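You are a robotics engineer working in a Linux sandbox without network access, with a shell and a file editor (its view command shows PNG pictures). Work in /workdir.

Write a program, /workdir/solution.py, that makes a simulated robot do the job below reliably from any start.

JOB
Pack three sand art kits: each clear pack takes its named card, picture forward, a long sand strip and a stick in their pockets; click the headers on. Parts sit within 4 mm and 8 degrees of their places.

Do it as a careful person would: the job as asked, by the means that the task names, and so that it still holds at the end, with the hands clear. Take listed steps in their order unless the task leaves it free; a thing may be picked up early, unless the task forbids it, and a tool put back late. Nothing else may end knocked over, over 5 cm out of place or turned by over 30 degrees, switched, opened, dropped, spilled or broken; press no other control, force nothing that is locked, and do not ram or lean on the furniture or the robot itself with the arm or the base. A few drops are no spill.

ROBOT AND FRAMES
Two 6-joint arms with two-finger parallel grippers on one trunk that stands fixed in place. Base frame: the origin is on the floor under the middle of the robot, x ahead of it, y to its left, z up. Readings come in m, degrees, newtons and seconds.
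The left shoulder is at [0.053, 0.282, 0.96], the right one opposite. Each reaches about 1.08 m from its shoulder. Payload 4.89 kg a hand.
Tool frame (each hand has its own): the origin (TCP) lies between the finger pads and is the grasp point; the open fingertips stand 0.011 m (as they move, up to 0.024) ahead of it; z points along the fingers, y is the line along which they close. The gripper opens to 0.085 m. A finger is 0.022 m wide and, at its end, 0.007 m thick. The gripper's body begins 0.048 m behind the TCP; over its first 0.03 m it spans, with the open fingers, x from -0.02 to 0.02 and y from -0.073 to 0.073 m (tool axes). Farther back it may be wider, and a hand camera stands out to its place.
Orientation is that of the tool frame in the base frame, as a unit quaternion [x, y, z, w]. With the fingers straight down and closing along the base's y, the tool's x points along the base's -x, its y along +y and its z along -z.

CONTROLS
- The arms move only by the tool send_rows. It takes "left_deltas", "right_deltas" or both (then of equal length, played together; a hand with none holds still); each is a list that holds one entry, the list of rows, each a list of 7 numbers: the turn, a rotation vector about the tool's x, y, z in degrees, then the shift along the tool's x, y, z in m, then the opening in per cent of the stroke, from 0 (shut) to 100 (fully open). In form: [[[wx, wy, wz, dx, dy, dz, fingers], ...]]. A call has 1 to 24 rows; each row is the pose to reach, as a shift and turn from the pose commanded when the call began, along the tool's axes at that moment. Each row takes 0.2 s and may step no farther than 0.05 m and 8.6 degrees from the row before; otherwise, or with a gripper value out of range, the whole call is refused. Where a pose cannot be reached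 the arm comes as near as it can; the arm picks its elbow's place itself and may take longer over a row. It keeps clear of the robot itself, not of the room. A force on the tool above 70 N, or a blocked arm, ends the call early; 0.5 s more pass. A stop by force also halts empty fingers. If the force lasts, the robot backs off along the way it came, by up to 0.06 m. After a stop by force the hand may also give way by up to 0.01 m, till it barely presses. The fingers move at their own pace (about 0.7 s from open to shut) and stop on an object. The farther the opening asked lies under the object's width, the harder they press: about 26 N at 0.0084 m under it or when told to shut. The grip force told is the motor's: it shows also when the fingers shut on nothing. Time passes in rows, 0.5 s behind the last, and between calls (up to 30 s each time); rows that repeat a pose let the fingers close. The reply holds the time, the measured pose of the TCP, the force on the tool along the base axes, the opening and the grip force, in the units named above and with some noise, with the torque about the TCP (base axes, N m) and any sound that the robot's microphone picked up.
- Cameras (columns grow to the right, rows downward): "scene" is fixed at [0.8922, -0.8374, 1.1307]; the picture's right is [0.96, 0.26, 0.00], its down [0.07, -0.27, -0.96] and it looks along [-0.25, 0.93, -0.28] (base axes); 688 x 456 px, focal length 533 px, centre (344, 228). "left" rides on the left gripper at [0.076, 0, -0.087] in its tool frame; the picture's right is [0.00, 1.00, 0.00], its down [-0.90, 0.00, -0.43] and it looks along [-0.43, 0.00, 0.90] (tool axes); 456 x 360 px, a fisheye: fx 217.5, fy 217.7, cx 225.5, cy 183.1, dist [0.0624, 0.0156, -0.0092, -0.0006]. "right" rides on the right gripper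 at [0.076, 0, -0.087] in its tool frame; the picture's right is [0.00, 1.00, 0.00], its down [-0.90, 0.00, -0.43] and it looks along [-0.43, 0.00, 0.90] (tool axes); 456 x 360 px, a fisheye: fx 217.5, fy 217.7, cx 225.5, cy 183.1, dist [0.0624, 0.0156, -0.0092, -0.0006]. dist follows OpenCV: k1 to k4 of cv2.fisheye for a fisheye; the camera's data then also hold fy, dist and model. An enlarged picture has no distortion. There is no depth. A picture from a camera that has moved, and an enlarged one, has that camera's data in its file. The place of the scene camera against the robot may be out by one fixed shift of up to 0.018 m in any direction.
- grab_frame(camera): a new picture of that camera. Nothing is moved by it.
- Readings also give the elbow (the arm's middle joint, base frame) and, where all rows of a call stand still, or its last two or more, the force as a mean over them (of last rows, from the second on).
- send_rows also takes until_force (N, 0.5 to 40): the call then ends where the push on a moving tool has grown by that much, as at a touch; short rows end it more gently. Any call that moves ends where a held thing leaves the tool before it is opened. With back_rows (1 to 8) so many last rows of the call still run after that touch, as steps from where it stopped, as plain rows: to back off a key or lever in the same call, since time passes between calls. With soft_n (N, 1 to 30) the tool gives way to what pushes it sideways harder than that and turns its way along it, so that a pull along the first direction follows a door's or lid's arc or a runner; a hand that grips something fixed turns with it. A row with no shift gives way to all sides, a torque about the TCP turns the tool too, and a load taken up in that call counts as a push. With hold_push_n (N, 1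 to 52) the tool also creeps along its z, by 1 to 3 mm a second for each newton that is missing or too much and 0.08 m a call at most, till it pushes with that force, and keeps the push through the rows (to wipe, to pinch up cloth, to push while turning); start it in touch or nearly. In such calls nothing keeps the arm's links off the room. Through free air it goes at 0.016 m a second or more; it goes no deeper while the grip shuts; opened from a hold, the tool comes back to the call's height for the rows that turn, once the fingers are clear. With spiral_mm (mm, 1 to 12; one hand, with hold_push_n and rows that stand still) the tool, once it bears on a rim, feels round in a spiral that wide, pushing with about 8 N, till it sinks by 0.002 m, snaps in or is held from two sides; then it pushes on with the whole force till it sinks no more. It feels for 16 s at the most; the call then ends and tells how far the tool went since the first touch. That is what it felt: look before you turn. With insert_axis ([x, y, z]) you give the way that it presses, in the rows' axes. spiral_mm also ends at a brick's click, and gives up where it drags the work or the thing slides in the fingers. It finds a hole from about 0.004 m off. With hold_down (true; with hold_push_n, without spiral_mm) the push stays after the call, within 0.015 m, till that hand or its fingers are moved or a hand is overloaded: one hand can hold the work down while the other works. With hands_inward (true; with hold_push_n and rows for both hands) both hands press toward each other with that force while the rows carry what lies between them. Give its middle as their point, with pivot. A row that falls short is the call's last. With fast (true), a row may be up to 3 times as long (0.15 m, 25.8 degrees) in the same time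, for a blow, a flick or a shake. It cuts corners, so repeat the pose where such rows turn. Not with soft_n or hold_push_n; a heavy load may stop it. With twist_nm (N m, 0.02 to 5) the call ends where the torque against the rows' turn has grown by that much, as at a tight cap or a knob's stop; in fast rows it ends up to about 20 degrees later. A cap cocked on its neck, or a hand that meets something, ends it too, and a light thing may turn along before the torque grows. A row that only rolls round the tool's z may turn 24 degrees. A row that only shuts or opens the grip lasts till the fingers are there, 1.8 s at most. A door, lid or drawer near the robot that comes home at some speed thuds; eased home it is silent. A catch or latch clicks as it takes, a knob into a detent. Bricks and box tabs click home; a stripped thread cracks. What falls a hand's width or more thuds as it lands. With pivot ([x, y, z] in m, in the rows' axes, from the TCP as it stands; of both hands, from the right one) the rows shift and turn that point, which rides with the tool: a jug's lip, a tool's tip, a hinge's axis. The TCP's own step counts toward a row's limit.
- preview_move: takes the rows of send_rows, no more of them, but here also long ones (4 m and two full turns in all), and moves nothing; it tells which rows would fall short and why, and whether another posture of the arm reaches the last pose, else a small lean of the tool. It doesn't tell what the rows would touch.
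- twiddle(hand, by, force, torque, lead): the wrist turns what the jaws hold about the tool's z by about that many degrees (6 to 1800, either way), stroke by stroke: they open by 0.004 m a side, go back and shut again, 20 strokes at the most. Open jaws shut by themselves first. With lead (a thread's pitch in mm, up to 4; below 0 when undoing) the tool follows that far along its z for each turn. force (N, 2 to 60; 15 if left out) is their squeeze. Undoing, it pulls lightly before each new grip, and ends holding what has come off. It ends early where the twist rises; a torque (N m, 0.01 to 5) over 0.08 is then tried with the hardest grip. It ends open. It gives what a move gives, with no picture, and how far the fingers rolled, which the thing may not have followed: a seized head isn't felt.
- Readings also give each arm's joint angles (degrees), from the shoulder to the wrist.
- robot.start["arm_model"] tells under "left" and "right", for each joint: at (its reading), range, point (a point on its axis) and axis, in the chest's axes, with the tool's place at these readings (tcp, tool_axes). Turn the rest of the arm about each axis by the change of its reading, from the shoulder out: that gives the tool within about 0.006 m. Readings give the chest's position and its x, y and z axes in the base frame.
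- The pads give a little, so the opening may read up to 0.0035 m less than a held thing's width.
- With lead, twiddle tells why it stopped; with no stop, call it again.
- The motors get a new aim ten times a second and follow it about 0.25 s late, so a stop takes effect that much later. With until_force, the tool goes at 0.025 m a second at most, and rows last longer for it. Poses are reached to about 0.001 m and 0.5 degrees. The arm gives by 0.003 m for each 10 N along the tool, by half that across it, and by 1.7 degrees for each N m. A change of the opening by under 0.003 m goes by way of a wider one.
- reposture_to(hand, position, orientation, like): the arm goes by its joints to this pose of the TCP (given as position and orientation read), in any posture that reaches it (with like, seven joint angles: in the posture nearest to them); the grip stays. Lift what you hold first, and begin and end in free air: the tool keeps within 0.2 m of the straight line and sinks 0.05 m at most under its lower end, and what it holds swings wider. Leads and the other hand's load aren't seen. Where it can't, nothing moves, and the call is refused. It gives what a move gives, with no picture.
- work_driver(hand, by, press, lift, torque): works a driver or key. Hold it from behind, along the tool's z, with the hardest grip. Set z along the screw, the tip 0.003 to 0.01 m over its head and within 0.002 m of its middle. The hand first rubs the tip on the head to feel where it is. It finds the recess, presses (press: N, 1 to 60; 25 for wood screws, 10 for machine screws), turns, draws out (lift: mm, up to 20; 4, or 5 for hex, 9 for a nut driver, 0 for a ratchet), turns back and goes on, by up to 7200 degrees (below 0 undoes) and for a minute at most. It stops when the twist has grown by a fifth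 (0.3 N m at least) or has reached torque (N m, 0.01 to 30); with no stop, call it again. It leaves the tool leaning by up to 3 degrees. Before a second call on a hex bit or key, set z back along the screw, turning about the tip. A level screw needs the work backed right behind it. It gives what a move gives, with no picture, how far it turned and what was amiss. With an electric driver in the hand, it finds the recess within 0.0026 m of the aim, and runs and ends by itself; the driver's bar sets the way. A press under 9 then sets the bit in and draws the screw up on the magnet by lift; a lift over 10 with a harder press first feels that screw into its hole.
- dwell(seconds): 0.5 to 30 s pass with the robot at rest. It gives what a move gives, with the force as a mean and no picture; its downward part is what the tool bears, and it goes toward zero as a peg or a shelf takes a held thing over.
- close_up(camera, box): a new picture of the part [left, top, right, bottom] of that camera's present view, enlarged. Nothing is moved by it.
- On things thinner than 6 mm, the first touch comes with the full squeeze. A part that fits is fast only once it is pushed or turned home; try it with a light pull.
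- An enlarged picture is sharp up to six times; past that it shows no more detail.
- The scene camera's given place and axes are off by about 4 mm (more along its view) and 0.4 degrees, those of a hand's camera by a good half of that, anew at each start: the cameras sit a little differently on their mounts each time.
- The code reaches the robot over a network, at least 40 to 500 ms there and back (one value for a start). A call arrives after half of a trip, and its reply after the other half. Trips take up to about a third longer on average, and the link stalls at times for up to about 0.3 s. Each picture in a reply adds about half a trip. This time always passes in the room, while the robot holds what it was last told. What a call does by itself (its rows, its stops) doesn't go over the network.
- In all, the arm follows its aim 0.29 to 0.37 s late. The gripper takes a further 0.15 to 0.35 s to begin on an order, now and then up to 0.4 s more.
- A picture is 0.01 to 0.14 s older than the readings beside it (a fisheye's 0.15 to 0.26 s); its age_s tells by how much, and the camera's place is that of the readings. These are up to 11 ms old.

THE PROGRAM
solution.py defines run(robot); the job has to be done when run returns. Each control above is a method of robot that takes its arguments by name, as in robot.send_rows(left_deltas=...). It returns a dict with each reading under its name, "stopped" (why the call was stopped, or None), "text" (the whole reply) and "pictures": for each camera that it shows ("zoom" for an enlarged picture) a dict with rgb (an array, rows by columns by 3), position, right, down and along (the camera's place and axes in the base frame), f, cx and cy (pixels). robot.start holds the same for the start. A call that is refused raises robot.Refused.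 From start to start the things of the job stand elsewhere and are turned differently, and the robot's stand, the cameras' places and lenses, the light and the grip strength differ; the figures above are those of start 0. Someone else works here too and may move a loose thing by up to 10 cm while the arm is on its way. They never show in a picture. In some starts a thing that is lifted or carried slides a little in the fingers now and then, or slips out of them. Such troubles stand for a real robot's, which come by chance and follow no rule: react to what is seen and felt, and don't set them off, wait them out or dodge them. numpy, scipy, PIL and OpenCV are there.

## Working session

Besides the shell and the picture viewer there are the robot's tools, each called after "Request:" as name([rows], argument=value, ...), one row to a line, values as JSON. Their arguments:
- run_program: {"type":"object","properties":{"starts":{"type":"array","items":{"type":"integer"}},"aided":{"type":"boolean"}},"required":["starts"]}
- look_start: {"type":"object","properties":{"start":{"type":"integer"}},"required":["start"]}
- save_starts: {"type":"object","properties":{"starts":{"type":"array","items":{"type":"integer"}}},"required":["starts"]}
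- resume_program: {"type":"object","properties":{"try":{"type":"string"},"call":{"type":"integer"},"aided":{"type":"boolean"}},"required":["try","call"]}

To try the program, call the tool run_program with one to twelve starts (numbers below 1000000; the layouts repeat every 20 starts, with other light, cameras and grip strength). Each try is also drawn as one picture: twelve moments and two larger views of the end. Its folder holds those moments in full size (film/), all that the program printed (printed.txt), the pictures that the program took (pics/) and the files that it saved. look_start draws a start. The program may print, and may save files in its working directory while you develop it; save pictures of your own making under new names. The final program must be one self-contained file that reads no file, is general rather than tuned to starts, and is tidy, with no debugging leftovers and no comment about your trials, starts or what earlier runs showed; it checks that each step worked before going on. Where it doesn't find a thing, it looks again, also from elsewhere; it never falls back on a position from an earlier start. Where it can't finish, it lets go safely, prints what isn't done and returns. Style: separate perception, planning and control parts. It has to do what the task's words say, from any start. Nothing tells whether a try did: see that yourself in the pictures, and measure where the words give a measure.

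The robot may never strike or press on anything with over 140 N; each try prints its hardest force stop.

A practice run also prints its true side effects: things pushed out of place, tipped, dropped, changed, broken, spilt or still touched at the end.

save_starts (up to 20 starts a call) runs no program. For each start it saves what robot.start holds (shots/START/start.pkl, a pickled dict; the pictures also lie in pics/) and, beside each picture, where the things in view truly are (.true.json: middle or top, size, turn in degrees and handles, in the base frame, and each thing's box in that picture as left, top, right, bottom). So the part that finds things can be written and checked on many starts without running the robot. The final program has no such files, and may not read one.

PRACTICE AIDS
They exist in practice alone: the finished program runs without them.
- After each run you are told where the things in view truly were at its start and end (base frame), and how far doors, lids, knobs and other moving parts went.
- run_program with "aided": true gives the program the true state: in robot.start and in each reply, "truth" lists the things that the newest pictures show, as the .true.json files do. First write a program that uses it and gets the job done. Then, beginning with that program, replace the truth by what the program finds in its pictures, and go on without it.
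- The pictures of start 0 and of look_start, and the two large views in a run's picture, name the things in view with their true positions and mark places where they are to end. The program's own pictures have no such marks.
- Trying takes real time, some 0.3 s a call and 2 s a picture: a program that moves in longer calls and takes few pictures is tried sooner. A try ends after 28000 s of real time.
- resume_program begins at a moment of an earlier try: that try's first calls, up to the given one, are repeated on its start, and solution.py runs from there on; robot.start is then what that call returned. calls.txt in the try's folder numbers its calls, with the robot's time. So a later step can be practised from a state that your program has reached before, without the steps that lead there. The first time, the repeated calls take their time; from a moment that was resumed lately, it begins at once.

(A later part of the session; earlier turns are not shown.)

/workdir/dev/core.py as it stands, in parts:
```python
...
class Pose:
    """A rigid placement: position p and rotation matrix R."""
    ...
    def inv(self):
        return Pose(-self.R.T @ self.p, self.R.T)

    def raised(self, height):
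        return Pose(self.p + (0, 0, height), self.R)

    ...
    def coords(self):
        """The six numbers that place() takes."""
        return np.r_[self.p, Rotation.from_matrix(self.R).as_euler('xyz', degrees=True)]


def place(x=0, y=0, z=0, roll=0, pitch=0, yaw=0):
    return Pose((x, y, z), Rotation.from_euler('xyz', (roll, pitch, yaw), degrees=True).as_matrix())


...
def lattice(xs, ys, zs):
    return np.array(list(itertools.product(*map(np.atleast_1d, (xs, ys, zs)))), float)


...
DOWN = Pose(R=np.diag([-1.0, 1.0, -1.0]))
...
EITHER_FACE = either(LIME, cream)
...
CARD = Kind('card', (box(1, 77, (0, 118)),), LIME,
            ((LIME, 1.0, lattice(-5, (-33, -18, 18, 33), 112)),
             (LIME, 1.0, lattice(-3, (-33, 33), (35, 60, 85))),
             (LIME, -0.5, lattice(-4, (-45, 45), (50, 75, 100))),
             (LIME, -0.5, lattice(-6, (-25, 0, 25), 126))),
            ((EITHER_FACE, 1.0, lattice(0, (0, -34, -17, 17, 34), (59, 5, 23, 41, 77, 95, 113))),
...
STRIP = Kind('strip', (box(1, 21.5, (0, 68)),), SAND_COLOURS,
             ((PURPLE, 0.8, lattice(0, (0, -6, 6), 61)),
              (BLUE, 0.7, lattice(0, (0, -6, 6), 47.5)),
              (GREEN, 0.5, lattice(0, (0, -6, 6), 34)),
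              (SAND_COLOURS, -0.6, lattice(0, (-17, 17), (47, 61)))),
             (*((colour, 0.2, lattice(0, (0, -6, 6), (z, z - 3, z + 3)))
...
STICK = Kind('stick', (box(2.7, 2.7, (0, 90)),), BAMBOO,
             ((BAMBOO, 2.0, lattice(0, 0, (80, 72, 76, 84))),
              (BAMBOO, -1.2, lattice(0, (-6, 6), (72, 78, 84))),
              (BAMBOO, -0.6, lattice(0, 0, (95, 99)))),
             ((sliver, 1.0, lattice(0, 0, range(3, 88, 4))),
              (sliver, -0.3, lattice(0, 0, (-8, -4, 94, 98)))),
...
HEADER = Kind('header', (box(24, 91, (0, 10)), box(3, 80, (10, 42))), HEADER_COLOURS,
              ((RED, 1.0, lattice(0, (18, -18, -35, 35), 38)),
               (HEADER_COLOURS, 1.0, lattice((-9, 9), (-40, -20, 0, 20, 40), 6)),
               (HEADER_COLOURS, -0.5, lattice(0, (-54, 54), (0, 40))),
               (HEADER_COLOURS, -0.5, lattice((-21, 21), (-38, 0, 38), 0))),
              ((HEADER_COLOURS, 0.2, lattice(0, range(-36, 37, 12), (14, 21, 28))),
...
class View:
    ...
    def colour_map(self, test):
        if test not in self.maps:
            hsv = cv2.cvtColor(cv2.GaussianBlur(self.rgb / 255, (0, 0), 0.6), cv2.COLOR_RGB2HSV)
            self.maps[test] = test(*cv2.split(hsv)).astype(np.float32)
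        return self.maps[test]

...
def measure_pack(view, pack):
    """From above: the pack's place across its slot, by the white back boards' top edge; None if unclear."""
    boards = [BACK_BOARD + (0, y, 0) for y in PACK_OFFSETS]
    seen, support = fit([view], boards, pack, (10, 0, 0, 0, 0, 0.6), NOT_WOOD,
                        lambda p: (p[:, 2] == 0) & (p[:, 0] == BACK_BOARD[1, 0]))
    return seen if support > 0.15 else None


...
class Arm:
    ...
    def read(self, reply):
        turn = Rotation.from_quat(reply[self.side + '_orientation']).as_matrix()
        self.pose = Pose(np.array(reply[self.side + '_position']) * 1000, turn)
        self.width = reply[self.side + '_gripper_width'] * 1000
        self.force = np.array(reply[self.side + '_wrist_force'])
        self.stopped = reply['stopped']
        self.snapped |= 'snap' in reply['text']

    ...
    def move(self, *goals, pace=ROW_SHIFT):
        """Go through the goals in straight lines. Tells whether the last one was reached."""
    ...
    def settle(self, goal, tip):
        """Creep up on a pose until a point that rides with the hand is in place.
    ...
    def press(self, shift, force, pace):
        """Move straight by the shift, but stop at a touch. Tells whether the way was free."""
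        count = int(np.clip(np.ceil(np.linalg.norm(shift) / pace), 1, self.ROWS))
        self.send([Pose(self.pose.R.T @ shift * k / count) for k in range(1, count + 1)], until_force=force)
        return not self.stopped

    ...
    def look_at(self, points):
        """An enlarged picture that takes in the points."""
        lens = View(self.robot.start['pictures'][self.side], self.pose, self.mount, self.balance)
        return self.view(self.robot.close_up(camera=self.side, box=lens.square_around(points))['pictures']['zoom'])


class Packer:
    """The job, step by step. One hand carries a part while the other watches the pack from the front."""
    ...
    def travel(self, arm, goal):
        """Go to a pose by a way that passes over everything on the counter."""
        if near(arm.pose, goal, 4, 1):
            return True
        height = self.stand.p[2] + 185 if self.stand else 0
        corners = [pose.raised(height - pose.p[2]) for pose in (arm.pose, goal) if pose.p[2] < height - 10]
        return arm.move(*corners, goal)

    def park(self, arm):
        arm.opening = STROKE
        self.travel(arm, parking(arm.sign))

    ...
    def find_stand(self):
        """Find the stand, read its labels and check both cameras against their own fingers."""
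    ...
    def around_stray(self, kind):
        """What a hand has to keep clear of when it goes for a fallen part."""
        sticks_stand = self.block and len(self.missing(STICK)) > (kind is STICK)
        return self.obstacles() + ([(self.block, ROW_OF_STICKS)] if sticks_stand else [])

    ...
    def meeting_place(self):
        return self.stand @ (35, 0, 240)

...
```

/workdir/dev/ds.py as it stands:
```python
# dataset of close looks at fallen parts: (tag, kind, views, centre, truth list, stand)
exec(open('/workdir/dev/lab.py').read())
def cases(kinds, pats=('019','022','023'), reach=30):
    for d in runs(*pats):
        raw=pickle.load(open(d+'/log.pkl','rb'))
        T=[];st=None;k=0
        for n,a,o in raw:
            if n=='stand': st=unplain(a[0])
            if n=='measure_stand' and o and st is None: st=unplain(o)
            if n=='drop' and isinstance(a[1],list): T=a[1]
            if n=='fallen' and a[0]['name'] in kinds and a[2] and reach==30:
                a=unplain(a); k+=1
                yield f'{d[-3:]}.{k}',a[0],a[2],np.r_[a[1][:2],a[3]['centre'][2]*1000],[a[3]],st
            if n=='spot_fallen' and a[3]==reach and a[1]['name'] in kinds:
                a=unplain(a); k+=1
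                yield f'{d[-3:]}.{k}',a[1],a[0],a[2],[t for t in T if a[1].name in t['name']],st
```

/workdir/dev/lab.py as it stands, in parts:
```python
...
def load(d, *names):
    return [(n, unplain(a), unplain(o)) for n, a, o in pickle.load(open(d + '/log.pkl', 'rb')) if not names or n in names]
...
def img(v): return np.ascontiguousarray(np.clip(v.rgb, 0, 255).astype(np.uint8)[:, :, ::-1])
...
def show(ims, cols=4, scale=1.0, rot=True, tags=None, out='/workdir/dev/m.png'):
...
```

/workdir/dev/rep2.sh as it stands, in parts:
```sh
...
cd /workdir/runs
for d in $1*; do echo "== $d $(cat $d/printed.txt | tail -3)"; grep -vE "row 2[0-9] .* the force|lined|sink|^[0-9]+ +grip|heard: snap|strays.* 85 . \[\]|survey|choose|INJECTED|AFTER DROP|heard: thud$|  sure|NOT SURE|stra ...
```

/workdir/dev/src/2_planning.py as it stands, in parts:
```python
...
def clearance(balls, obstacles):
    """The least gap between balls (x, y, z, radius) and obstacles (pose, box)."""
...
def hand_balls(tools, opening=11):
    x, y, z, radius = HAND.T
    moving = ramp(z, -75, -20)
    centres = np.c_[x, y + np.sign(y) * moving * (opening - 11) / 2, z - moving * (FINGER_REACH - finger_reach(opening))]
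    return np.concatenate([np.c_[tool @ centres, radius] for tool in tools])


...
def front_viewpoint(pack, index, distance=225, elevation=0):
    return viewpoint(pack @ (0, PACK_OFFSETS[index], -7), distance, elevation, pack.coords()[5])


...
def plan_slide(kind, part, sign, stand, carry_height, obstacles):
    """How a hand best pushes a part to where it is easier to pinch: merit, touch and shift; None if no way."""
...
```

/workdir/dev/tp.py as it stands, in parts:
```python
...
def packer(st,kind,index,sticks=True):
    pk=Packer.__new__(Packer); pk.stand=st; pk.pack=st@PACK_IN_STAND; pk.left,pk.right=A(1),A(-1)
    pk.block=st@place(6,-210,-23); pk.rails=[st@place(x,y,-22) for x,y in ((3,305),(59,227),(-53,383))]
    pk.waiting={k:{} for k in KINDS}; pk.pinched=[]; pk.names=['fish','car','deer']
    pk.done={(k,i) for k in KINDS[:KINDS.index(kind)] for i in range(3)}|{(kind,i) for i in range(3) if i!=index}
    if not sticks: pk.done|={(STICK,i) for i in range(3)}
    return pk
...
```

```bash
cd /workdir/dev; cat spy.py drops.py lab.py rep.sh rep3.sh build.sh; ls ../runs/031* | head -30
```

```text
SPY = ['camera_mount', 'spot_stand', 'measure_stand', 'spot_parts', 'measure_parts', 'measure_header', 'measure_pack', 'measure_across', 'measure_rim', 'measure_along', 'name_prints', 'is_in_place', 'spot_fallen', 'measure_fallen', 'read_card']
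SAID = []
CLOCK = [0, 0]
def say(*a):
    SAID.append(f'{CLOCK[0]:.0f} ' + ' '.join(str(np.round(x, 1)) if isinstance(x, (np.ndarray, float)) else str(x) for x in a))
    open('said.txt', 'w').write('\n'.join(SAID) + '\n')
def after(cls, name):
    def deco(hook):
        f = getattr(cls, name)
        def g(self, *a, **k):
            out = f(self, *a, **k)
            hook(self, out, *a, **k)
            return out
        setattr(cls, name, g)
    return deco
@after(Arm, 'read')
def _(self, out, reply):
    CLOCK[0] = reply['clock']
    extra = [l for l in reply['text'].split('\n') if l.strip() and not l.startswith(('left_', 'right_', 'left joints', 'right joints', 'chest', 'clock'))]
    if extra and reply['clock']: say('    !', self.side, self.pose.p, self.width, ' | '.join(extra)[:130])
@after(Arm, 'move')
def _(self, ok, *g, **k):
    if not ok: say('    short', self.side, self.pose.coords(), g[-1].coords())
@after(Arm, 'grip')
def _(self, out, o):
    if o == 0: say('  grip', self.width, self.force)
@after(Packer, 'choose')
def _(self, out, kind, index):
    if out[1]: say('choose', kind.name, index, round(out[1].cost), np.round(self.waiting[kind][out[0]].coords()).astype(int).tolist())
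@after(Packer, 'survey')
def _(self, out, arm, kind, turn):
    say('survey', kind.name, turn, {k: np.round(v.coords()[[0, 1, 5]]).tolist() for k, v in out.items()})
@after(Packer, 'line_up')
def _(self, held, arm, kind, index, old, nudge):
    say('  lined', nudge, held and (pocket_pose(self.pack, kind, index, 0).inv() @ arm.pose @ held).coords(), 'slid', held and (old.inv() @ held).coords(), 'pack', (self.stand.inv() @ self.pack).coords()[[0, 5]])
@after(Packer, 'sink')
def _(self, out, arm, held, depth, force, pace):
    say('  sink', float(depth), float(self.depth(arm, held)), arm.force, 'x', (self.pack.inv() @ arm.pose @ held).p[0])
@after(Packer, 'fetch')
def _(self, out, *a):
    if not out: say('  FETCH FAILED')
@after(Packer, 'put_back')
def _(self, out, *a):
    say('  PUT BACK')
@after(Arm, 'holds')
def _(self, out, width):
    if not out: say('  NOT HELD', self.side, width, self.pose.p, self.width)
@after(Packer, 'make_sure')
def _(self, out, arm, kind, index, let_go=True):
    say('  sure' if out else '  NOT SURE', kind.name, index)
@after(Packer, 'push_home')
def _(self, out, *a):
    say('  PUSHED HOME')
def rel(P, p): return np.round(P.stand.inv() @ p).astype(int).tolist()
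@after(Packer, 'look_for_strays')
def _(self, out, kind, spot, reach, doubt):
    say('  strays', kind.name, rel(self, spot), reach, len(out[0]), [rel(self, r @ kind.middle) for r in out[1]])
@after(Packer, 'search')
def _(self, out, kind):
    out = out and out[0]
    say('SEARCH', kind.name, out and rel(self, out @ kind.middle), out and Rotation.from_matrix(out.R).as_euler('ZYZ', degrees=True))
@after(Packer, 'choose_pinch')
def _(self, out, kind, part):
    arm, pick = out
    say('PINCH PLAN', arm and arm.side, pick and round(pick.cost), pick and pick.width, pick and pick.grasp.coords())
@after(Arm, 'take')
def _(self, out, pick, **k):
    say('  take', self.side, out, 'off', pick.grasp.inv() @ self.pose.p, self.width, self.force)
@after(Packer, 'identify')
def _(self, out, arm, pinch):
    say('IDENTIFY', out and out[0])
@after(Packer, 'hand_over')
def _(self, out, giver, kind, index, pinch):
    say('HAND OVER', bool(out))
@after(Packer, 'after_drop')
def _(self, out, arm, kind, index, pick):
    say('AFTER DROP', kind.name, index, rel(self, self.lost_at[kind]))
@after(Arm, 'wipe')
def _(self, out, shift):
    say('WIPE', self.side, shift, self.pose.p, self.force, 'lean', round(np.degrees(np.arccos(min(1, -self.pose.R[2, 2])))))
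@after(Packer, 'slide')
def _(self, out, *a):
    if not out: say('NO SLIDE')
_init = Arm.__init__
def _with_lens(self, robot, side):
    if side not in robot.start['pictures']:
        robot.start['pictures'][side] = robot.grab_frame(camera=side)['pictures'][side]
    _init(self, robot, side)
Arm.__init__ = _with_lens
# practice harness: the fingers open once for each part somewhere on its way
import random
_send = Arm.send
def send(self, steps, openings=None, **options):
    at = getattr(self, 'drop_at', None)
    if at is None or at >= len(steps):
        if at is not None: self.drop_at -= len(steps)
        return _send(self, steps, openings, **options)
    self.drop_at = None
    say('INJECTED DROP at', (self.pose @ steps[at]).p)
    steps = (steps + steps[-1:] * 3)[:min(at + 4, 24)]
    _send(self, steps, [self.drop_open if k >= at else 0 for k in range(len(steps))], **options)
    self.grip(0); self.stopped = 'drop'
Arm.send = send
_deliver = Packer.deliver
def deliver(self, arm, kind, index, pick, way):
    way = list(way)
    if way[0][1] == 10 and not self.astray:
        goal = waiting_pose(self.pack, kind, index) @ pick.hold
        n0 = len(glide(arm.pose, pick.way[0], 10, 7)) + 2
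        n1 = len(glide(pick.way[0], pick.way[1], 40, 7)) + 2
        legs = [w for w, _ in way[1:]] + [goal]
        n2 = sum(len(glide(a, b, 40, 7)) + 2 for a, b in zip(legs, legs[1:]))
        arm.drop_at, arm.drop_open = n0 + self.rnd.randrange(1, n1 + n2 - 5), kind.thickness + 10
        self.astray = True
    try:
        return _deliver(self, arm, kind, index, pick, way)
    finally:
        arm.drop_at = None
Packer.deliver = deliver
IGNORE = []
def tell_truth(P, kind):
    at = P.lost_at.get(kind, P.stand.p)
    arm = P.left if at[1] > 0 else P.right
    P.park(P.other(arm)); arm.opening = STROKE
    P.travel(arm, viewpoint((min(at[0], 800), at[1], 760), 420, 72, 0))
    r = arm.robot.grab_frame(camera=arm.side)
    T = [t for t in r.get('truth', []) if kind.name in t['name'] and all(np.linalg.norm(np.array(t['centre']) * 1000 - p) > 8 for p in IGNORE)
         and not (abs(rel(P, np.array(t['centre']) * 1000)[0] + 1) < 8 and abs(rel(P, np.array(t['centre']) * 1000)[1]) < 140 and (t['tilt'] < 5 or t['tilt'] > 175))]
    say('  TRUTH', [(t['name'], rel(P, np.array(t['centre']) * 1000), t['yaw'], t['tilt']) for t in T])
    note('drop', kind, r.get('truth'), arm.view(r['pictures'][arm.side]))
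    return [np.array(t['centre']) * 1000 for t in T]
_spots = search_spots
def search_spots(stand, origin): return _spots(stand, origin)[:8]
_fallen = spot_fallen
def spot_fallen(views, kind, *a):
    return [r for r in _fallen(views, kind, *a) if all(np.linalg.norm(r @ kind.middle - p) > 22 for p in IGNORE)]
def run(robot):
    t0 = time.time()
    P = Packer(robot); P.find_stand()
    P.rnd = random.Random(int(abs(robot.start['left_wrist_force'][0] * 1e4) + P.stand.p[0] * 1000 + robot.start['left_position'][0] * 1e4))
    note('stand', P.stand, P.pack)
    for kind in KINDS:
        lost = []
        for index in (0, 1, 2):
            if (kind, index) in P.done or time.time() - t0 > 4800: continue
            P.astray = False; P.vain[kind] = 0
            for turn in (0, 1):
                if not P.choose(kind, index)[1]: P.waiting[kind] = P.survey(P.carrier(kind), kind, turn)
            key, _ = P.choose(kind, index)
            IGNORE[:] = lost + [p @ kind.middle for k, p in P.waiting[kind].items() if k != key]
            before = len(P.missing(kind))
            P.pack_part(kind, index, 0) if False else P.pack_standing(kind, index)
            if len(P.missing(kind)) == before:
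                T = tell_truth(P, kind)
                if not T or T[0][2] > 700:
                    P.waiting[kind] = {k: p for k, p in P.survey(P.carrier(kind), kind, 0).items() if all(np.linalg.norm(p @ kind.middle - q) > 22 for q in IGNORE)}
                    if P.waiting[kind]: say('RESULT', kind.name, 'standing'); P.pack_standing(kind, index)
                    P.waiting[kind] = {}
                    for _ in range(6):
                        if len(P.missing(kind)) < before or not P.recover(kind) and P.vain[kind] != 1: break
                    say('RESULT', kind.name, 'recovered' if len(P.missing(kind)) < before else 'LOST', 'wall', round(time.time() - t0))
                if len(P.missing(kind)) == before:
                    lost += tell_truth(P, kind); P.done.add((kind, index))
    P.park(P.left); P.park(P.right)
import pickle, glob, json, sys, os
exec(''.join(open(f).read() for f in sorted(glob.glob('/workdir/dev/src/*.py'))))
np.set_printoptions(precision=2, suppress=True, linewidth=170)
def unplain(o):
    if isinstance(o, dict) and o.get('_') == 'View':
        pic = dict(o['pic'], rgb=cv2.imdecode(np.frombuffer(o['png'], np.uint8), 1))
        tool = unplain(o['tool'])
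        return View(pic, tool, tool.inv() @ unplain(o['camera']), o['balance'])
    if isinstance(o, dict) and o.get('_') == 'Pose': return Pose(o['p'], o['R'])
    if isinstance(o, dict) and o.get('_') == 'Kind': return globals()[o['name'].upper()]
    if isinstance(o, dict) and o.get('_') == 'data': return globals()[o['cls']](**unplain(o['f']))
    if isinstance(o, (list, tuple)): return type(o)(unplain(x) for x in o)
    if isinstance(o, dict): return {k: unplain(v) for k, v in o.items()}
    return o
def runs(*pats):
    out = []
    for p in pats: out += sorted(glob.glob(f'/workdir/runs/{p}*/log.pkl'))
    return [os.path.dirname(f) for f in out]
def startno(d): return int(d.split('start')[-1])
def load(d, *names):
    return [(n, unplain(a), unplain(o)) for n, a, o in pickle.load(open(d + '/log.pkl', 'rb')) if not names or n in names]
def truth(n):
    T = {}
    for c in ['scene', 'left', 'right']:
        for t in json.load(open(f'/workdir/shots/{n % 20}/pics/000_{c}.true.json'))['things']: T[(t['name'], tuple(t['centre']))] = t
    return list(T.values())
def img(v): return np.ascontiguousarray(np.clip(v.rgb, 0, 255).astype(np.uint8)[:, :, ::-1])
def dots(im, v, P, col=(0, 0, 255), r=0):
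    for q in v.project(np.atleast_2d(P)):
        if abs(q).max() < 5000: cv2.circle(im, (int(round(q[0])), int(round(q[1]))), r, col, -1)
    return im
def show(ims, cols=4, scale=1.0, rot=True, tags=None, out='/workdir/dev/m.png'):
    ims = [img(i) if isinstance(i, View) else i for i in ims]
    ims = [np.ascontiguousarray(i[::-1, ::-1]) if rot else i for i in ims]
    ims = [cv2.resize(i, None, fx=scale, fy=scale, interpolation=cv2.INTER_AREA if scale < 1 else cv2.INTER_CUBIC) for i in ims]
    ims = [cv2.cvtColor(i, cv2.COLOR_GRAY2BGR) if i.ndim == 2 else i for i in ims]
    h = max(i.shape[0] for i in ims); w = max(i.shape[1] for i in ims)
    M = np.zeros((-(-len(ims) // cols) * h, cols * w, 3), np.uint8)
    for k, im in enumerate(ims):
        if tags: cv2.putText(im, str(tags[k]), (3, 13), 0, 0.45, (255, 0, 255), 1)
        y, x = k // cols * h, k % cols * w
        M[y:y + im.shape[0], x:x + im.shape[1]] = im
    cv2.imwrite(out, M)
#!/bin/bash
cd /workdir/runs
for d in $1*; do echo "== $d lined $(grep -c lined $d/said.txt) sure $(grep -c ' sure' $d/said.txt) snaps $(grep -c 'heard: snap' $d/said.txt) surveys $(grep -c survey $d/said.txt) $(cat $d/printed.txt)"
grep -E "NOT |FAILED|PUT BACK|PUSHED|short|!|lined.*None" $d/said.txt | grep -v "heard: snap" | sed -E 's/ +/ /g; s/; the commanded.*//; s/the force on the tool changed by as much as was asked/touch/' | cut -c1-150
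grep lined $d/said.txt | python3 -c "
import sys,re
for l in sys.stdin:
    m=re.findall(r'\[([^\]]*)\]',l)
    if len(m)==3:
        a,b=[[float(x) for x in t.split()] for t in m[:2]]
        if abs(a[0])>1.2 or abs(a[1])>1 or abs(a[2]-3)>2 or max(map(abs,b[:3]))>4.5 or max(map(abs,b[3:]))>2: print(' '.join(l.split())[:130])"
done
#!/bin/bash
cd /workdir/runs
for d in $1*; do python3 - $d <<'P'
import sys,re
d=sys.argv[1]; L=open(d+'/said.txt').read().split('\n'); out=[]; seen=set()
for l in L:
    l=re.sub(r' +',' ',l); w=l.split()
    if 'INJECTED' in l: out.append('\n  drop')
    elif 'AFTER DROP' in l: out.append(w[3]+w[4])
    elif 'TRUTH' in l:
        for t in re.findall(r"\('([^']*)', (\[[^\]]*\]), ([-\d.]+), (\d+)",l):
            if t not in seen: seen.add(t); out.append(f'-> {t[1]} y{float(t[2]):.0f} t{t[3]}')
    elif 'SEARCH' in l: out.append('S'+(re.search(r'\[[^\]]*\]',l).group(0) if '[' in l else 'None'))
    elif 'PINCH PLAN' in l: out.append('P'+w[3][0]+(w[4] if w[3]!='None' else ''))
    elif ' take ' in l and 'False' in l: out.append('miss')
    elif 'NOT HELD' in l and out and out[-1]!='\n  drop': out.append('nh')
    elif 'WIPE' in l: out.append('wipe')
    elif 'NO SLIDE' in l: out.append('noslide')
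    elif 'IDENTIFY' in l: out.append('id'+w[2])
    elif 'HAND OVER' in l: out.append('HO' if 'True' in l else 'HOfail')
    elif ' short ' in l and out[-1:]!=['short'] and out[-1:]!=['\n  drop']: out.append('short')
    elif 'PUT BACK' in l: out.append('putback')
    elif 'PUSHED' in l: out.append('pushed')
    elif 'NOT SURE' in l: out+=['ns']*(out[-1:]!=['ns'])
    elif ' sure ' in l: out.append('ok')
    elif 'RESULT' in l: out.append(w[3].upper())
print(d[-3:],' '.join(out).replace(', ',','),open(d+'/printed.txt').read()[-300:])
P
done
#!/bin/bash
# build.sh [extra files...]  -> solution.py ; "build.sh final" gives the core alone
cd /workdir/dev
cat src/*.py > core.py
if [ "$1" = final ]; then cp core.py ../solution.py; else cat core.py "$@" wrap.py > ../solution.py; fi
python3 -m py_compile ../solution.py && wc -l ../solution.py
../runs/031_start420:
calls.txt
film
film.png
log.pkl
pics
printed.txt
said.txt
solution.py

../runs/031_start421:
calls.txt
film
film.png
log.pkl
pics
printed.txt
said.txt
solution.py

../runs/031_start423:
calls.txt
film
film.png
log.pkl
pics
printed.txt
said.txt
solution.py
```

```bash
cd /workdir/runs; for s in 421 435; do echo == $s; grep -n -B7 -A2 -iE "force on the tool (rose|went|was|above|exceed)|above 70|overload|blocked" 031_start$s/said.txt | sed -E 's/ +/ /g' | cut -c1-200 | head -60; done; grep -h ' ! ' 031_start4{21,35}/said.txt | sed -E 's/^[0-9]+ +! (left|right) \[[^]]*\] [-0-9.]+ //' | sed -E 's/[0-9.]+/N/g' | cut -c1-100 | sort | uniq -c
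```

```text
== 421
== 435
      5 heard: snap | stops so far: N, the hardest at N N
      7 heard: thud
     11 heard: thud | stops so far: N, the hardest at N N
      1 heard: thud, thud | stops so far: N, the hardest at N N
      1 stopped in row N (left hand): the force on the tool changed by as much as was asked; the commanded p
      9 stopped in row N (right hand): the force on the tool changed by as much as was asked; the commanded 
   1194 stops so far: N, the hardest at N N
     11 stops so far: N, the hardest at N N | stopped in row N (left hand): the force on the tool changed by
      2 stops so far: N, the hardest at N N | stopped in row N (left hand): the force on the tool passed its
     15 stops so far: N, the hardest at N N | stopped in row N (right hand): the force on the tool changed b
      1 stops so far: N, the hardest at N N | stopped in row N (right hand): the force on the tool passed it
```

```bash
cd /workdir/runs; for s in 421 435; do echo == $s; grep -v "stops so far: [0-9], the hardest at [0-9.]* N$" 031_start$s/said.txt | grep -n -B6 -A2 -E "tool passed it" | sed -E 's/ +/ /g' | cut -c1-220 | head -60; done
```

```text
== 421
14-75 survey card 0 {'car': [769.0, 342.0, 1.0], 'deer': [656.0, 498.0, 0.0]}
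15-81 survey header 0 {0: [803.0, -345.0, 42.0], 1: [833.0, -208.0, -8.0], 2: [708.0, -244.0, 66.0]}
16-106 strays card [100, 300, -27] 85 3 [[20, 273, -5]]
17-135 strays card [20, 273, -5] 30 3 [[19, 272, -2]]
18-135 SEARCH card [21, 272, -5] [-113.5 90. 0. ]
19-135 PINCH PLAN left 2 77.0 [ 727.5 387.4 792.5 -180. -0. -113.5]
20:145 ! left [738.1 387.6 880.7] 86.0 stops so far: 1, the hardest at 76 N | stopped in row 8 (left hand): the force on the tool passed its limit at 76 N (the readings 
21-145 short left [ 738.1 387.6 880.7 -174.3 1.4 -113.6] [ 727.5 387.4 822.5 -180. -0. -113.5]
22:147 ! left [738.3 387. 877.2] 86.0 stops so far: 2, the hardest at 90 N | stopped in row 4 (left hand): the force on the tool passed its limit at 90 N (the readings 
23-147 short left [ 738.3 387. 877.2 -170.4 1.8 -113.7] [ 727.5 387.4 1026.3 -180. -0. -113.5]
24-151 short left [ 600.7 396.8 1121.2 179.2 10.2 -179.8] [ 590.4 400. 1116.5 180. 12.5 180. ]
== 435
215-1808 survey header 0 {0: [756.0, -131.0, -8.0], 1: [853.0, -465.0, -19.0], 2: [933.0, -162.0, -72.0]}
216-1821 strays strip [-60, -150, -27] 85 3 [[-31, -100, 15]]
217-1842 strays strip [-31, -100, 15] 30 3 [[-30, -97, 13]]
218-1842 SEARCH strip [-30, -96, 13] [ 0.3 34. -0. ]
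219-1842 PINCH PLAN None None None None
220-1874 ! right [ 773.1 -162.8 808.5] 0.0 stopped in row 20 (right hand): the force on the tool changed by as much as was asked; the commanded pose now lies on the row's li
221:1875 ! right [ 772.7 -163.1 808.8] 0.0 stops so far: 1, the hardest at 70 N | stopped in row 1 (right hand): the force on the tool passed its limit at 70 N (the readings
222-1875 WIPE right [-0.2 48. 0. ] [ 772.7 -163.1 808.8] [1.9 1.3 2.7] lean 32
223-1882 survey header 0 {0: [756.0, -131.0, -7.0], 1: [853.0, -465.0, -19.0], 2: [932.0, -162.0, -72.0]}
```

```bash
cd /workdir/runs; f(){ grep -v "stops so far: [0-9], the hardest at [0-9.]* N$" 031_start$1/said.txt | sed -E 's/ +/ /g; s/stops so far[^|]*\| //; s/: the force on the tool changed.*/ touch/' | grep -A$3 -F "AFTER DROP $2" | grep -v -E "survey|strays" | cut -c1-170; }; f 427 "stick 0" 22; echo; f 428 "stick 0" 18; echo; f 432 "card 2" 18; echo; f 420 "header 0" 22; echo; f 421 "strip 2" 40
```

```text
2014 AFTER DROP stick 0 [-30, -147, 221]
2019 TRUTH [('long bamboo stick', [-42, -41, -26], -175.0, 90)]
2062 SEARCH stick [-42, -55, -27] [95.4 90. -0. ]
2062 PINCH PLAN None None None None
2091 ! right [753.5 34.1 804.3] 0.0 stopped in row 9 (right hand) touch
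2135 SEARCH stick [-42, -43, -26] [95. 90. 0.]
2135 PINCH PLAN None None None None
2152 ! left [754.6 21.5 804.3] 0.1 stopped in row 9 (left hand) touch
2198 SEARCH stick [-42, -41, -26] [95.4 90. 0. ]
2198 PINCH PLAN None None None None
2217 ! left [753. 23.4 803.9] 0.0 stopped in row 9 (left hand) touch

2258 AFTER DROP stick 0 [-27, -147, 221]
2262 TRUTH [('long bamboo stick', [-36, -58, -25], 175.0, 90)]
2320 SEARCH stick [-36, -58, -27] [-95.1 90. 0. ]
2320 PINCH PLAN None None None None
2344 ! left [709. -43.8 805. ] 0.2 stopped in row 7 (left hand) touch
2396 SEARCH stick [-36, -58, -26] [84.9 90. 0. ]
2396 PINCH PLAN None None None None
2414 ! right [708.2 -44.8 804.5] 0.1 stopped in row 7 (right hand) touch
2463 SEARCH stick [-36, -60, -26] [-95.1 90. 0. ]

494 AFTER DROP card 2 [-29, 49, 249]
499 TRUTH [('deer card', [-61, 71, -13], 0.0, 90)]
546 SEARCH card [-61, 71, -11] [ 89.9 90. -21.6]
546 PINCH PLAN None None None None
570 ! left [695.7 -32.5 808.2] 0.2 stopped in row 7 (left hand) touch
618 SEARCH card [-61, 71, -11] [ -90. 90. -158.1]
618 PINCH PLAN None None None None
648 ! left [696.8 -32.7 808.4] 0.0 stopped in row 6 (left hand) touch
695 SEARCH card [-61, 71, -11] [ 89.9 90. -21.8]

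2960 AFTER DROP header 0 [-50, -52, 175]
2968 TRUTH [('red header', [-50, 29, -6], 90.0, 0)]
2974 RESULT header standing
3024 SEARCH header [-50, 30, -5] [ 178.2 3. -180. ]
3033 PINCH PLAN None None None None
3056 ! left [701.8 79.6 810.1] 0.0 stopped in row 5 (left hand) touch
3127 SEARCH header [-50, 30, -4] [-157.9 2.4 -22.2]
3136 PINCH PLAN None None None None
3156 ! left [701.9 80.5 810. ] 0.1 stopped in row 5 (left hand) touch
3203 SEARCH header [-50, 30, -4] [-176.6 3.2 180. ]
3211 PINCH PLAN None None None None
3237 ! left [700.8 208.9 810.1] 0.0 stopped in row 5 (left hand) touch
3284 SEARCH header [-50, 30, -5] [-178.2 3. 0. ]

959 AFTER DROP strip 2 [-31, -176, 201]
963 TRUTH [('long sand strip', [-47, -81, -23], -179.0, 90)]
1027 SEARCH strip [-47, -83, -25] [91.3 90. 0. ]
1027 PINCH PLAN None None None None
1057 ! right [656.4 -15. 808.5] 0.0 stopped in row 6 (right hand) touch
1108 SEARCH strip [-47, -80, -25] [90.8 90. 0. ]
1108 PINCH PLAN None None None None
1142 ! left [661.2 -14.5 782.8] 0.0 stopped in row 19 (left hand) touch
1146 WIPE left [-28.6 16.5 0. ] [632.3 2.2 782.9] [ 0.1 -0.1 0.7] lean 32
1199 SEARCH strip [-68, -65, -25] [89.9 90. 0. ]
1199 PINCH PLAN None None None None
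1226 ! left [659.7 50.4 804.9] 0.2 stopped in row 7 (left hand) touch
1280 SEARCH strip [-68, -62, -25] [89.6 90. 0. ]
1280 PINCH PLAN None None None None
1303 ! left [659.3 53.7 804.8] 0.0 stopped in row 8 (left hand) touch
1356 SEARCH strip [-68, -62, -25] [89.5 90. 0. ]
1356 PINCH PLAN None None None None
1387 ! left [658.6 52.7 804.6] 0.0 stopped in row 7 (left hand) touch
1440 SEARCH strip [-68, -62, -25] [89.6 90. 0. ]
1440 PINCH PLAN None None None None
1465 ! left [658.2 52.8 804.4] 0.0 stopped in row 8 (left hand) touch
1467 RESULT strip LOST wall 1771
```

```bash
cd /workdir/dev; cat tp.py syn.py wrap.py drops_only.py; grep -n -E "^ *[0-9]+" ../runs/031_start427/calls.txt | awk '$0 ~ /209[01]\./' | head -5 | cut -c1-300; head -3 ../runs/031_start427/calls.txt | cut -c1-300
```

```text
exec(open('/workdir/dev/lab.py').read())
import time
class A:
    def __init__(s,sign): s.sign=sign
def packer(st,kind,index,sticks=True):
    pk=Packer.__new__(Packer); pk.stand=st; pk.pack=st@PACK_IN_STAND; pk.left,pk.right=A(1),A(-1)
    pk.block=st@place(6,-210,-23); pk.rails=[st@place(x,y,-22) for x,y in ((3,305),(59,227),(-53,383))]
    pk.waiting={k:{} for k in KINDS}; pk.pinched=[]; pk.names=['fish','car','deer']
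    pk.done={(k,i) for k in KINDS[:KINDS.index(kind)] for i in range(3)}|{(kind,i) for i in range(3) if i!=index}
    if not sticks: pk.done|={(STICK,i) for i in range(3)}
    return pk
if __name__=='__main__':
  for n,name,p,R,sp,sR in pickle.load(open(f'/workdir/dev/poses_{sys.argv[1]}.pkl','rb')):
    kind=globals()[name.upper()]; part=Pose(p,R); pk=packer(Pose(sp,sR),kind,2,kind is not STRIP); t=time.time()
    direct=None
    if kind in (STRIP,HEADER) and part.R[2,2]>0.75:
        pk.waiting[kind]={0:part}; direct=pk.choose(kind,2)[1]; pk.waiting[kind]={}
    arm,pick=pk.choose_pinch(kind,part); txt=''
    if not pick and not direct:
        for sign in (1,-1):
            s=plan_slide(kind,part,sign,pk.stand,pk.meeting_place()[2],pk.obstacles())
            txt+=' | '+(f'{s[0]:.0f} {s[2][:2].round()} lean {np.degrees(np.arccos(-s[1].grasp.R[2,2])):.0f} head {heading(s[1].grasp):.0f}' if s else 'none')
    if txt or name=="card": print(n,name,(pk.stand.inv()@part@kind.middle).round().astype(int).tolist(),Rotation.from_matrix(R).as_euler('ZYZ',degrees=True).round().astype(int).tolist(),'direct' if direct else '',(arm.sign,round(pick.cost)) if pick else '',txt,round(time.time()-t,1))
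exec(open('/workdir/dev/tp.py').read().split("if __name__")[0])
rng=np.random.default_rng(1)
kind=globals()[sys.argv[1].upper()]; N=int(sys.argv[2]); zone=sys.argv[3] if len(sys.argv)>3 else 'front'
res=[]
while len(res)<N:
    st=place(rng.choice((660,710,760,810)),rng.choice((-85,15,115)),787)
    pk=packer(st,kind,2,kind is not STRIP or zone=='gap'); obs=pk.around_stray(kind)
    floors=[o for o in obs if o[1] is COUNTER or o[1] is BOARD]; things=[o for o in obs if o[1] is not COUNTER and o[1] is not BOARD]
    x,y,yaw=rng.uniform(-105,-30),rng.uniform(-160,200 if kind is CARD else 130),rng.uniform(0,360)
    if zone=='gap': x,y,yaw=rng.uniform(-50,40),rng.uniform(-184,-159),rng.choice((0,180))+rng.normal()*6
    part=laid_down(kind,st@place(x,y,0,pitch=90,yaw=yaw)@Pose(-kind.middle),floors)
    body=part@kind.points(9)
    if clearance(np.c_[body,np.zeros(len(body))],things)<0.3: continue
    t0=time.time(); arm,pick=pk.choose_pinch(kind,part); r='p'
    if not pick:
        S=[s for sign in (1,-1) if (s:=plan_slide(kind,part,sign,pk.stand,pk.meeting_place()[2],obs))]
        m=max((s[0] for s in S),default=None)
        r='N' if m is None else 'S' if m>5 else 's'
        b=max(S,key=lambda s:s[0],default=None); print(r,int(st.p[0]),round(x),round(y),round((yaw+90)%180-90),b and f'{b[2][:2].round()} l{np.degrees(np.arccos(min(1,-b[1].grasp.R[2,2]))):.0f}',f'{time.time()-t0:.0f}s',end=' | ')
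    res.append(r)
print('\n',kind.name,zone,{r:res.count(r) for r in set(res)})


# ---------------------------------------------------------------- development wrapper
import pickle, time, traceback
DEVLOG = []
def plain(o, seen={}):
    if isinstance(o, View):
        if not hasattr(o, '_png'):
            o._png = cv2.imencode('.png', o.picture['rgb'])[1].tobytes()
        pic = {k: v for k, v in o.picture.items() if k != 'rgb'}
        ok = o.picture['rgb'].reshape(-1, 3).astype(float).sum(0)
        return {'_': 'View', 'png': o._png, 'pic': pic, 'tool': plain(o.tool), 'camera': plain(o.camera), 'balance': o.rgb.reshape(-1, 3).astype(float).sum(0) / ok}
    if isinstance(o, Pose): return {'_': 'Pose', 'p': o.p, 'R': o.R}
    if type(o).__name__ == 'Kind': return {'_': 'Kind', 'name': o.name}
    if isinstance(o, tuple) and hasattr(o, '_fields'): return tuple(plain(x) for x in o)
    if isinstance(o, (list, tuple)): return type(o)(plain(x) for x in o)
    if isinstance(o, dict): return {k: plain(v) for k, v in o.items()}
    if hasattr(o, '__dataclass_fields__'): return {'_': 'data', 'cls': type(o).__name__, 'f': {k: plain(getattr(o, k)) for k in o.__dataclass_fields__}}
    if callable(o): return None
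    return o
def note(name, *args, out=None):
    DEVLOG.append((name, plain(args), plain(out)))
def _spy(name):
    f = globals()[name]
    def g(*a, **k):
        args = plain(a)
        out = f(*a, **k)
        DEVLOG.append((name, args, plain(out)))
        return out
    globals()[name] = g
for _n in SPY:
    if _n in globals(): _spy(_n)
_run = run
def run(robot):
    try:
        _run(robot)
    except Exception:
        print(traceback.format_exc()[-1500:])
    finally:
        pickle.dump(DEVLOG, open('log.pkl', 'wb'))
# practice harness: where do parts end when they are let go on the way?
import random
_send = Arm.send
def send(self, steps, openings=None, **options):
    at = getattr(self, 'drop_at', None)
    if at is None or at >= len(steps):
        if at is not None: self.drop_at -= len(steps)
        return _send(self, steps, openings, **options)
    self.drop_at = None
    self.dropped_at = self.pose @ steps[at]
    steps = (steps + steps[-1:] * 3)[:min(at + 4, 24)]
    _send(self, steps, [self.drop_open if k >= at else 0 for k in range(len(steps))], **options)
    self.grip(0); self.stopped = 'drop'
Arm.send = send
def lane(pack, kind, index, hold, sign, height, x, lean):
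    ends = sign * 1.8 * PITCH, PACK_OFFSETS[index] + kind.pocket[1]
    return [pack @ place(x, y, height, pitch=lean + 2) @ hold for y in ends]
def run(robot):
    P = Packer(robot); P.find_stand()
    rnd = random.Random(int(abs(robot.start['left_wrist_force'][0] * 1e4) + P.stand.p[0] * 1000 + robot.start['left_position'][0] * 1e4))
    note('stand', P.stand, P.pack)
    for kind in (HEADER, CARD, STRIP, STICK)[::-1]:
        arm = P.carrier(kind)
        P.waiting[kind] = P.survey(arm, kind, 0)
        seen = [p @ kind.middle for p in P.waiting[kind].values()]
        for index in (0, 1, 2):
            key, planned = P.choose(kind, index)
            if not planned: continue
            rest = {k: v for k, v in P.waiting[kind].items() if k != key}
            pick = P.fetch(arm, kind, key, planned)
            P.waiting[kind] = rest
            if not pick: continue
            lean = 0 if kind is HEADER else rnd.choice((0, 10))
            legs = [pick.way[1], *lane(P.pack, kind, index, pick.hold, arm.sign, 25, -52 if kind is HEADER else -45, lean), waiting_pose(P.pack, kind, index) @ pick.hold]
            arm.move(pick.way[0], pace=10); arm.move(pick.way[1])
            n = sum(len(route(a, b, arm.sign, 40, 7)) + 2 for a, b in zip(legs, legs[1:]))
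            arm.drop_at, arm.drop_open, arm.dropped_at = rnd.randrange(0, n - 4), kind.thickness + 10, None
            for leg in legs[1:]:
                if not arm.move(leg): break
            arm.drop_at = None
            if arm.dropped_at is None: arm.dropped_at = arm.pose; arm.grip(20)
            foot = rel(P, (arm.dropped_at @ pick.hold.inv()).p)
            arm.opening = STROKE
            new = []
            for target, el in (((-50, foot[1], -27), 60), ((60, foot[1], -27), 85)):
                P.travel(arm, viewpoint(P.stand @ target, 420, el, 0))
                r = robot.grab_frame(camera=arm.side)
                new = [t for t in r.get('truth', []) if kind.name in t['name'] and all(np.linalg.norm(np.array(t['centre']) * 1000 - p) > 12 for p in seen)]
                if new: break
            seen += [np.array(t['centre']) * 1000 for t in new]
            say('DROP', kind.name, 'lean', lean, 'from', foot[:2], [(rel(P, np.array(t['centre']) * 1000), round(t['yaw']), t['tilt']) for t in new])
            note('drop', kind, r.get('truth'), arm.view(r['pictures'][arm.side]))
    P.park(P.left); P.park(P.right)
853:853 2091.1 s send_rows
1 2.0 s send_rows
2 2.1 s grab_frame
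3 2.5 s grab_frame
```

```bash
cd /workdir/dev; cat > t1.py <<'E'
exec(open('/workdir/dev/tp.py').read().split("if __name__")[0])
for s,kind,mid,eul,sign,tcp in ((427,STICK,(-42,-43,-26),(95,90,0),1,(754.6,21.5,804.3)),(428,STICK,(-36,-58,-27),(-95.1,90,0),1,(709,-43.8,805)),(432,CARD,(-61,71,-11),(89.9,90,-21.6),1,(695.7,-32.5,808.2)),(420,HEADER,(-50,30,-5),(178.2,3,-180),1,(701.8,79.6,810.1)),(421,STRIP,(-68,-62,-25),(89.6,90,0),1,(659.3,53.7,804.8))):
    st=load(f'/workdir/runs/031_start{s}','stand')[0][1][0]
    part=Pose(st@mid,Rotation.from_euler('ZYZ',eul,degrees=True).as_matrix())@Pose(-kind.middle)
    pk=packer(st,kind,0); obs=pk.around_stray(kind)
    w,pick,shift=plan_slide(kind,part,sign,st,pk.meeting_place()[2],obs)
    g=st.inv()@pick.grasp
    print(s,round(w),'grasp',g.p,'z',g.R[:,2],'y',g.R[:,1],'shift',shift,'touch',st.inv()@np.array(tcp))
    t=Pose(tcp,pick.grasp.R); B=hand_balls([t],0)
    r=sorted((round(clearance(b[None],[o]),1),k%15,i) for k,b in enumerate(B) for i,o in enumerate(obs)); print('   ',r[:5])
E
python3 t1.py
```

```text
427 20 grasp [-50.79 -43.    -2.13] z [ 0.09 -0.   -1.  ] y [0. 1. 0.] shift [-48.    -0.11   0.  ] touch [-51.77 -43.12  17.74]
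    [(np.float64(8.6), 8, 2), (np.float64(8.6), 8, 2), (np.float64(10.1), 1, 1), (np.float64(10.1), 1, 1), (np.float64(11.3), 3, 1)]
428 20 grasp [-44.79 -58.    -2.13] z [ 0.09  0.   -1.  ] y [-0.  1.  0.] shift [-48.     0.18   0.  ] touch [-46.68 -58.08  18.82]
    [(np.float64(3.4), 8, 2), (np.float64(3.4), 8, 2), (np.float64(5.0), 1, 1), (np.float64(5.0), 1, 1), (np.float64(7.4), 3, 1)]
432 17 grasp [-61.   2.  -3.] z [ 0.  0. -1.] y [0. 1. 0.] shift [-0.09 78.    0.  ] touch [-61.78   2.32  21.01]
    [(np.float64(11.5), 8, 2), (np.float64(11.5), 8, 2), (np.float64(16.0), 9, 2), (np.float64(16.0), 9, 2), (np.float64(21.8), 1, 1)]
420 9 grasp [-54.8   93.69  -3.  ] z [ 0.  0. -1.] y [0. 1. 0.] shift [-46.5  -80.54   0.  ] touch [-55.02 -35.31  23.08]
    [(np.float64(3.6), 8, 5), (np.float64(3.7), 8, 7), (np.float64(3.9), 8, 5), (np.float64(4.6), 8, 2), (np.float64(4.6), 8, 2)]
421 21 grasp [-45.38 -62.    -2.13] z [ 0.09 -0.   -1.  ] y [0. 1. 0.] shift [-18.     0.01   0.  ] touch [-46.69 -61.56  18.53]
    [(np.float64(3.5), 8, 2), (np.float64(3.5), 8, 2), (np.float64(5.0), 1, 1), (np.float64(5.0), 1, 1), (np.float64(7.2), 3, 1)]
```

```bash
cd /workdir/dev; cat > exp5.py <<'E'
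def run(robot):
    P = Packer(robot); P.find_stand()
    arm = P.left; P.park(P.right)
    P.travel(arm, front_viewpoint(P.pack, 1, 300, 50))
    pack = measure_pack(arm.look_at(P.pack @ lattice(9, (-95, 95), 0)), P.pack) or P.pack
    print('pack', (P.stand.inv() @ pack).coords().round(1))
    level = Pose(pack.p, P.stand.R)
    for yaw, opening, ds in ((0, 0, (18, 24, 30, 36, 42, 48, 54, 60, 66)), (-90, 0, (20, 28, 36, 44, 52, 60, 68)), (-45, 0, (36, 44, 52, 60, 68)), (-90, 85, (58, 66, 74))):
        arm.opening = opening; out = []
        for d in ds:
            top = level @ place(-9.2 - d, 20, 30, yaw=yaw) @ DOWN
            P.travel(arm, top.raised(20)); arm.settle(top, Pose())
            free = arm.press((0, 0, -60), 3, 3) and arm.press((0, 0, -72), 3, 3.3)
            q = level.inv() @ arm.pose.p
            out.append((round(-9.2 - q[0], 1), 'free' if free else round(q[2], 1)))
            arm.move(top)
        print(yaw, opening, out)
    P.park(arm)
E
./build.sh spy.py exp5.py
```

```text
1909 ../solution.py
```

Request:
run_program(starts=[402], aided=true)

```text
start 402: the program ran to its end; ended at 443 s after 205 calls; force stops 0; side effects: none; picture: runs/032_start402/film.png
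truly, at the start (base frame, m): fish card middle [0.709, 0.32, 0.824], turned -90.0 degrees; car card middle [0.765, 0.242, 0.824], turned -90.0 degrees; deer card middle [0.653, 0.398, 0.824], turned -90.0 degrees; long sand strip middle [0.652, -0.195, 0.798], turned -90.0 degrees; long bamboo stick middle [0.654, -0.239, 0.809], turned -90.0 degrees; long sand strip middle [0.712, -0.195, 0.798], turned -90.0 degrees; long bamboo stick middle [0.714, -0.239, 0.809], turned -90.0 degrees; long sand strip middle [0.772, -0.195, 0.798], turned -90.0 degrees; long bamboo stick middle [0.774, -0.239, 0.809], turned -90.0 degrees; red header middle [0.617, -0.085, 0.781], turned -85.0 degrees; red header middle [0.73, -0.403, 0.781], turned -127.0 degrees; red header middle [0.831, -0.314, 0.781], turned -94.0 degrees; clear triple pack middle [0.706, 0.015, 0.829], turned -90.0 degrees; green mat middle [0.948, -0.314, 0.761]; small usb plug middle [0.796, -0.023, 0.763], turned -30.0 degrees
truly, at the end (base frame, m): fish card middle [0.709, 0.32, 0.824], turned -90.0 degrees; car card middle [0.765, 0.242, 0.824], turned -90.0 degrees; deer card middle [0.653, 0.398, 0.824], turned -90.0 degrees; long sand strip middle [0.652, -0.195, 0.798], turned -90.0 degrees; long bamboo stick middle [0.654, -0.239, 0.809], turned -90.0 degrees; long sand strip middle [0.712, -0.195, 0.798], turned -90.0 degrees; long bamboo stick middle [0.714, -0.239, 0.809], turned -90.0 degrees; long sand strip middle [0.772, -0.195, 0.798], turned -90.0 degrees; long bamboo stick middle [0.774, -0.239, 0.809], turned -90.0 degrees; red header middle [0.617, -0.085, 0.781], turned -85.0 degrees; red header middle [0.73, -0.403, 0.781], turned -127.0 degrees; red header middle [0.831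, -0.314, 0.781], turned -94.0 degrees; bottle middle [0.72, 0.611, 0.778], turned 180.0 degrees
pack [-3.800e+00  0.000e+00  1.048e+02  0.000e+00 -2.000e+00 -1.000e-01]
0 0 [(np.float64(16.8), np.float64(-81.4)), (np.float64(24.7), np.float64(-81.2)), (np.float64(28.9), np.float64(-82.6)), (np.float64(36.3), np.float64(-82.9)), (np.float64(41.5), np.float64(-82.5)), (np.float64(47.5), np.float64(-83.2)), (np.float64(54.6), 'free'), (np.float64(60.1), 'free'), (np.float64(65.1), 'free')]
-90 0 [(np.float64(20.0), np.float64(-17.1)), (np.float64(29.0), np.float64(-21.6)), (np.float64(36.2), np.float64(-42.8)), (np.float64(44.4), np.float64(-53.5)), (np.float64(51.6), np.float64(-94.8)), (np.float64(60.0), 'free'), (np.float64(68.2), 'free')]
-45 0 [(np.float64(36.0), np.float64(-50.1)), (np.float64(43.8), np.float64(-53.6)), (np.float64(52.0), 'free'), (np.float64(59.5), 'free'), (np.float64(68.6), 'free')]
-90 85 [(np.float64(58.4), np.float64(-28.3)), (np.float64(66.4), np.float64(-32.1)), (np.float64(73.8), 'free')]
```

```bash
cd /workdir/runs; f(){ grep -v "stops so far: [0-9], the hardest at [0-9.]* N$" 031_start$1/said.txt | sed -E 's/ +/ /g; s/stops so far[^|]*\| //; s/: the force on the tool changed.*/ touch/' | grep -A$3 -F "AFTER DROP $2" | grep -v -E "survey" | cut -c1-150; }; f 435 "card 0" 14; echo; f 436 "card 0" 12;  echo; f 424 "card 1" 12; cat ../dev/tf.py
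```

```text
61 AFTER DROP card 0 [23, 306, 251]
66 TRUTH [('fish card', [-68, 98, -26], 180.0, 90)]
96 strays card [100, 300, -27] 85 3 []
122 strays card [-60, 300, -27] 85 3 []
144 strays card [100, 450, -27] 85 3 []
170 strays card [-60, 450, -27] 85 3 []
194 strays card [100, 150, -27] 85 3 []
219 strays card [-60, 150, -27] 85 3 []
235 strays card [100, 0, -27] 85 3 []
256 strays card [-60, 0, -27] 85 3 []
256 SEARCH card None None
282 strays card [100, 300, -27] 85 3 []

59 AFTER DROP card 0 [16, 308, 253]
63 TRUTH [('fish card', [-79, 75, -26], 170.0, 90)]
98 strays card [-60, 300, -27] 85 3 []
116 strays card [100, 300, -27] 85 3 []
141 strays card [-60, 450, -27] 85 3 []
161 strays card [100, 450, -27] 85 3 []
185 strays card [-60, 150, -27] 85 3 []
202 strays card [100, 150, -27] 85 3 []
217 strays card [-60, 0, -27] 85 3 [[-83, 75, -25]]
240 strays card [-83, 75, -25] 30 3 []
256 strays card [100, 0, -27] 85 3 []

496 AFTER DROP card 1 [-22, 176, 249]
500 TRUTH [('car card', [-54, 43, -12], -180.0, 90)]
536 strays card [-60, 150, -27] 85 3 []
562 strays card [-60, 300, -27] 85 3 []
582 strays card [100, 150, -27] 85 3 []
605 strays card [-60, 0, -27] 85 3 [[-60, 43, -4]]
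625 strays card [-60, 43, -4] 30 3 []
644 strays card [100, 300, -27] 85 3 []
661 strays card [100, 0, -27] 85 3 []
684 strays card [-60, 450, -27] 85 3 []
705 strays card [100, 450, -27] 85 3 []
exec(open('/workdir/dev/ds.py').read())
import time
src=open('/workdir/dev/src/1_perception.py').read()
a=src.index('def spot_fallen'); b=src.index('def levelled')
exec(src[a:b].replace("@ Pose(-kind.middle))","@ Pose(-kind.middle)); found[-1].score=score[k]"))
_fit=fit; SUP=[]
def fit(*a,**k):
    o=_fit(*a,**k); SUP.append(o[1]); return o
for tag,kind,views,centre,T,st in cases(sys.argv[1].split(','),sys.argv[2:] or ('019','022','023')):
    found=spot_fallen(views,kind,centre,30,0.3,st.p[2]-27); txt=''
    t=min(T,key=lambda t:np.linalg.norm(np.array(t['centre'])*1000-centre),default=None)
    c=np.array(t['centre'])*1000 if t and np.linalg.norm(np.array(t['centre'])*1000-centre)<45 else None
    for r in found[:3]:
        SUP.clear(); m=measure_fallen(views,kind,r) or r
        txt+=f" | {r.score:.2f} {max(SUP):.2f} {(m@kind.middle-(c if c is not None else st.p)).round().astype(int).tolist()} {np.degrees(np.arccos(m.R[2,2])):.0f}"
    print(tag,len(views),t['tilt'] if c is not None else '--',txt)
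```

```bash
cd /workdir/dev; cat ds.py; cat > t2.py <<'E'
exec(open('/workdir/dev/lab.py').read())
ims=[]
for s,c in ((435,(-60,150)),(436,(-83,75)),(424,(-60,43))):
    L=load(f'/workdir/runs/031_start{s}','stand','spot_fallen'); st=L[0][1][0]
    for n,a,o in L[1:]:
        if a[1] is CARD and np.linalg.norm((st.inv()@a[2])[:2]-c)<3:
            ims+=[img(v) for v in a[0]]+[(a[0][1].colour_map(EITHER_FACE)*255).astype(np.uint8)]; break
show(ims,4,0.7)
E
python3 t2.py
```

```text
# dataset of close looks at fallen parts: (tag, kind, views, centre, truth list, stand)
exec(open('/workdir/dev/lab.py').read())
def cases(kinds, pats=('019','022','023'), reach=30):
    for d in runs(*pats):
        raw=pickle.load(open(d+'/log.pkl','rb'))
        T=[];st=None;k=0
        for n,a,o in raw:
            if n=='stand': st=unplain(a[0])
            if n=='measure_stand' and o and st is None: st=unplain(o)
            if n=='drop' and isinstance(a[1],list): T=a[1]
            if n=='fallen' and a[0]['name'] in kinds and a[2] and reach==30:
                a=unplain(a); k+=1
                yield f'{d[-3:]}.{k}',a[0],a[2],np.r_[a[1][:2],a[3]['centre'][2]*1000],[a[3]],st
            if n=='spot_fallen' and a[3]==reach and a[1]['name'] in kinds:
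                a=unplain(a); k+=1
                yield f'{d[-3:]}.{k}',a[1],a[0],a[2],[t for t in T if a[1].name in t['name']],st
```

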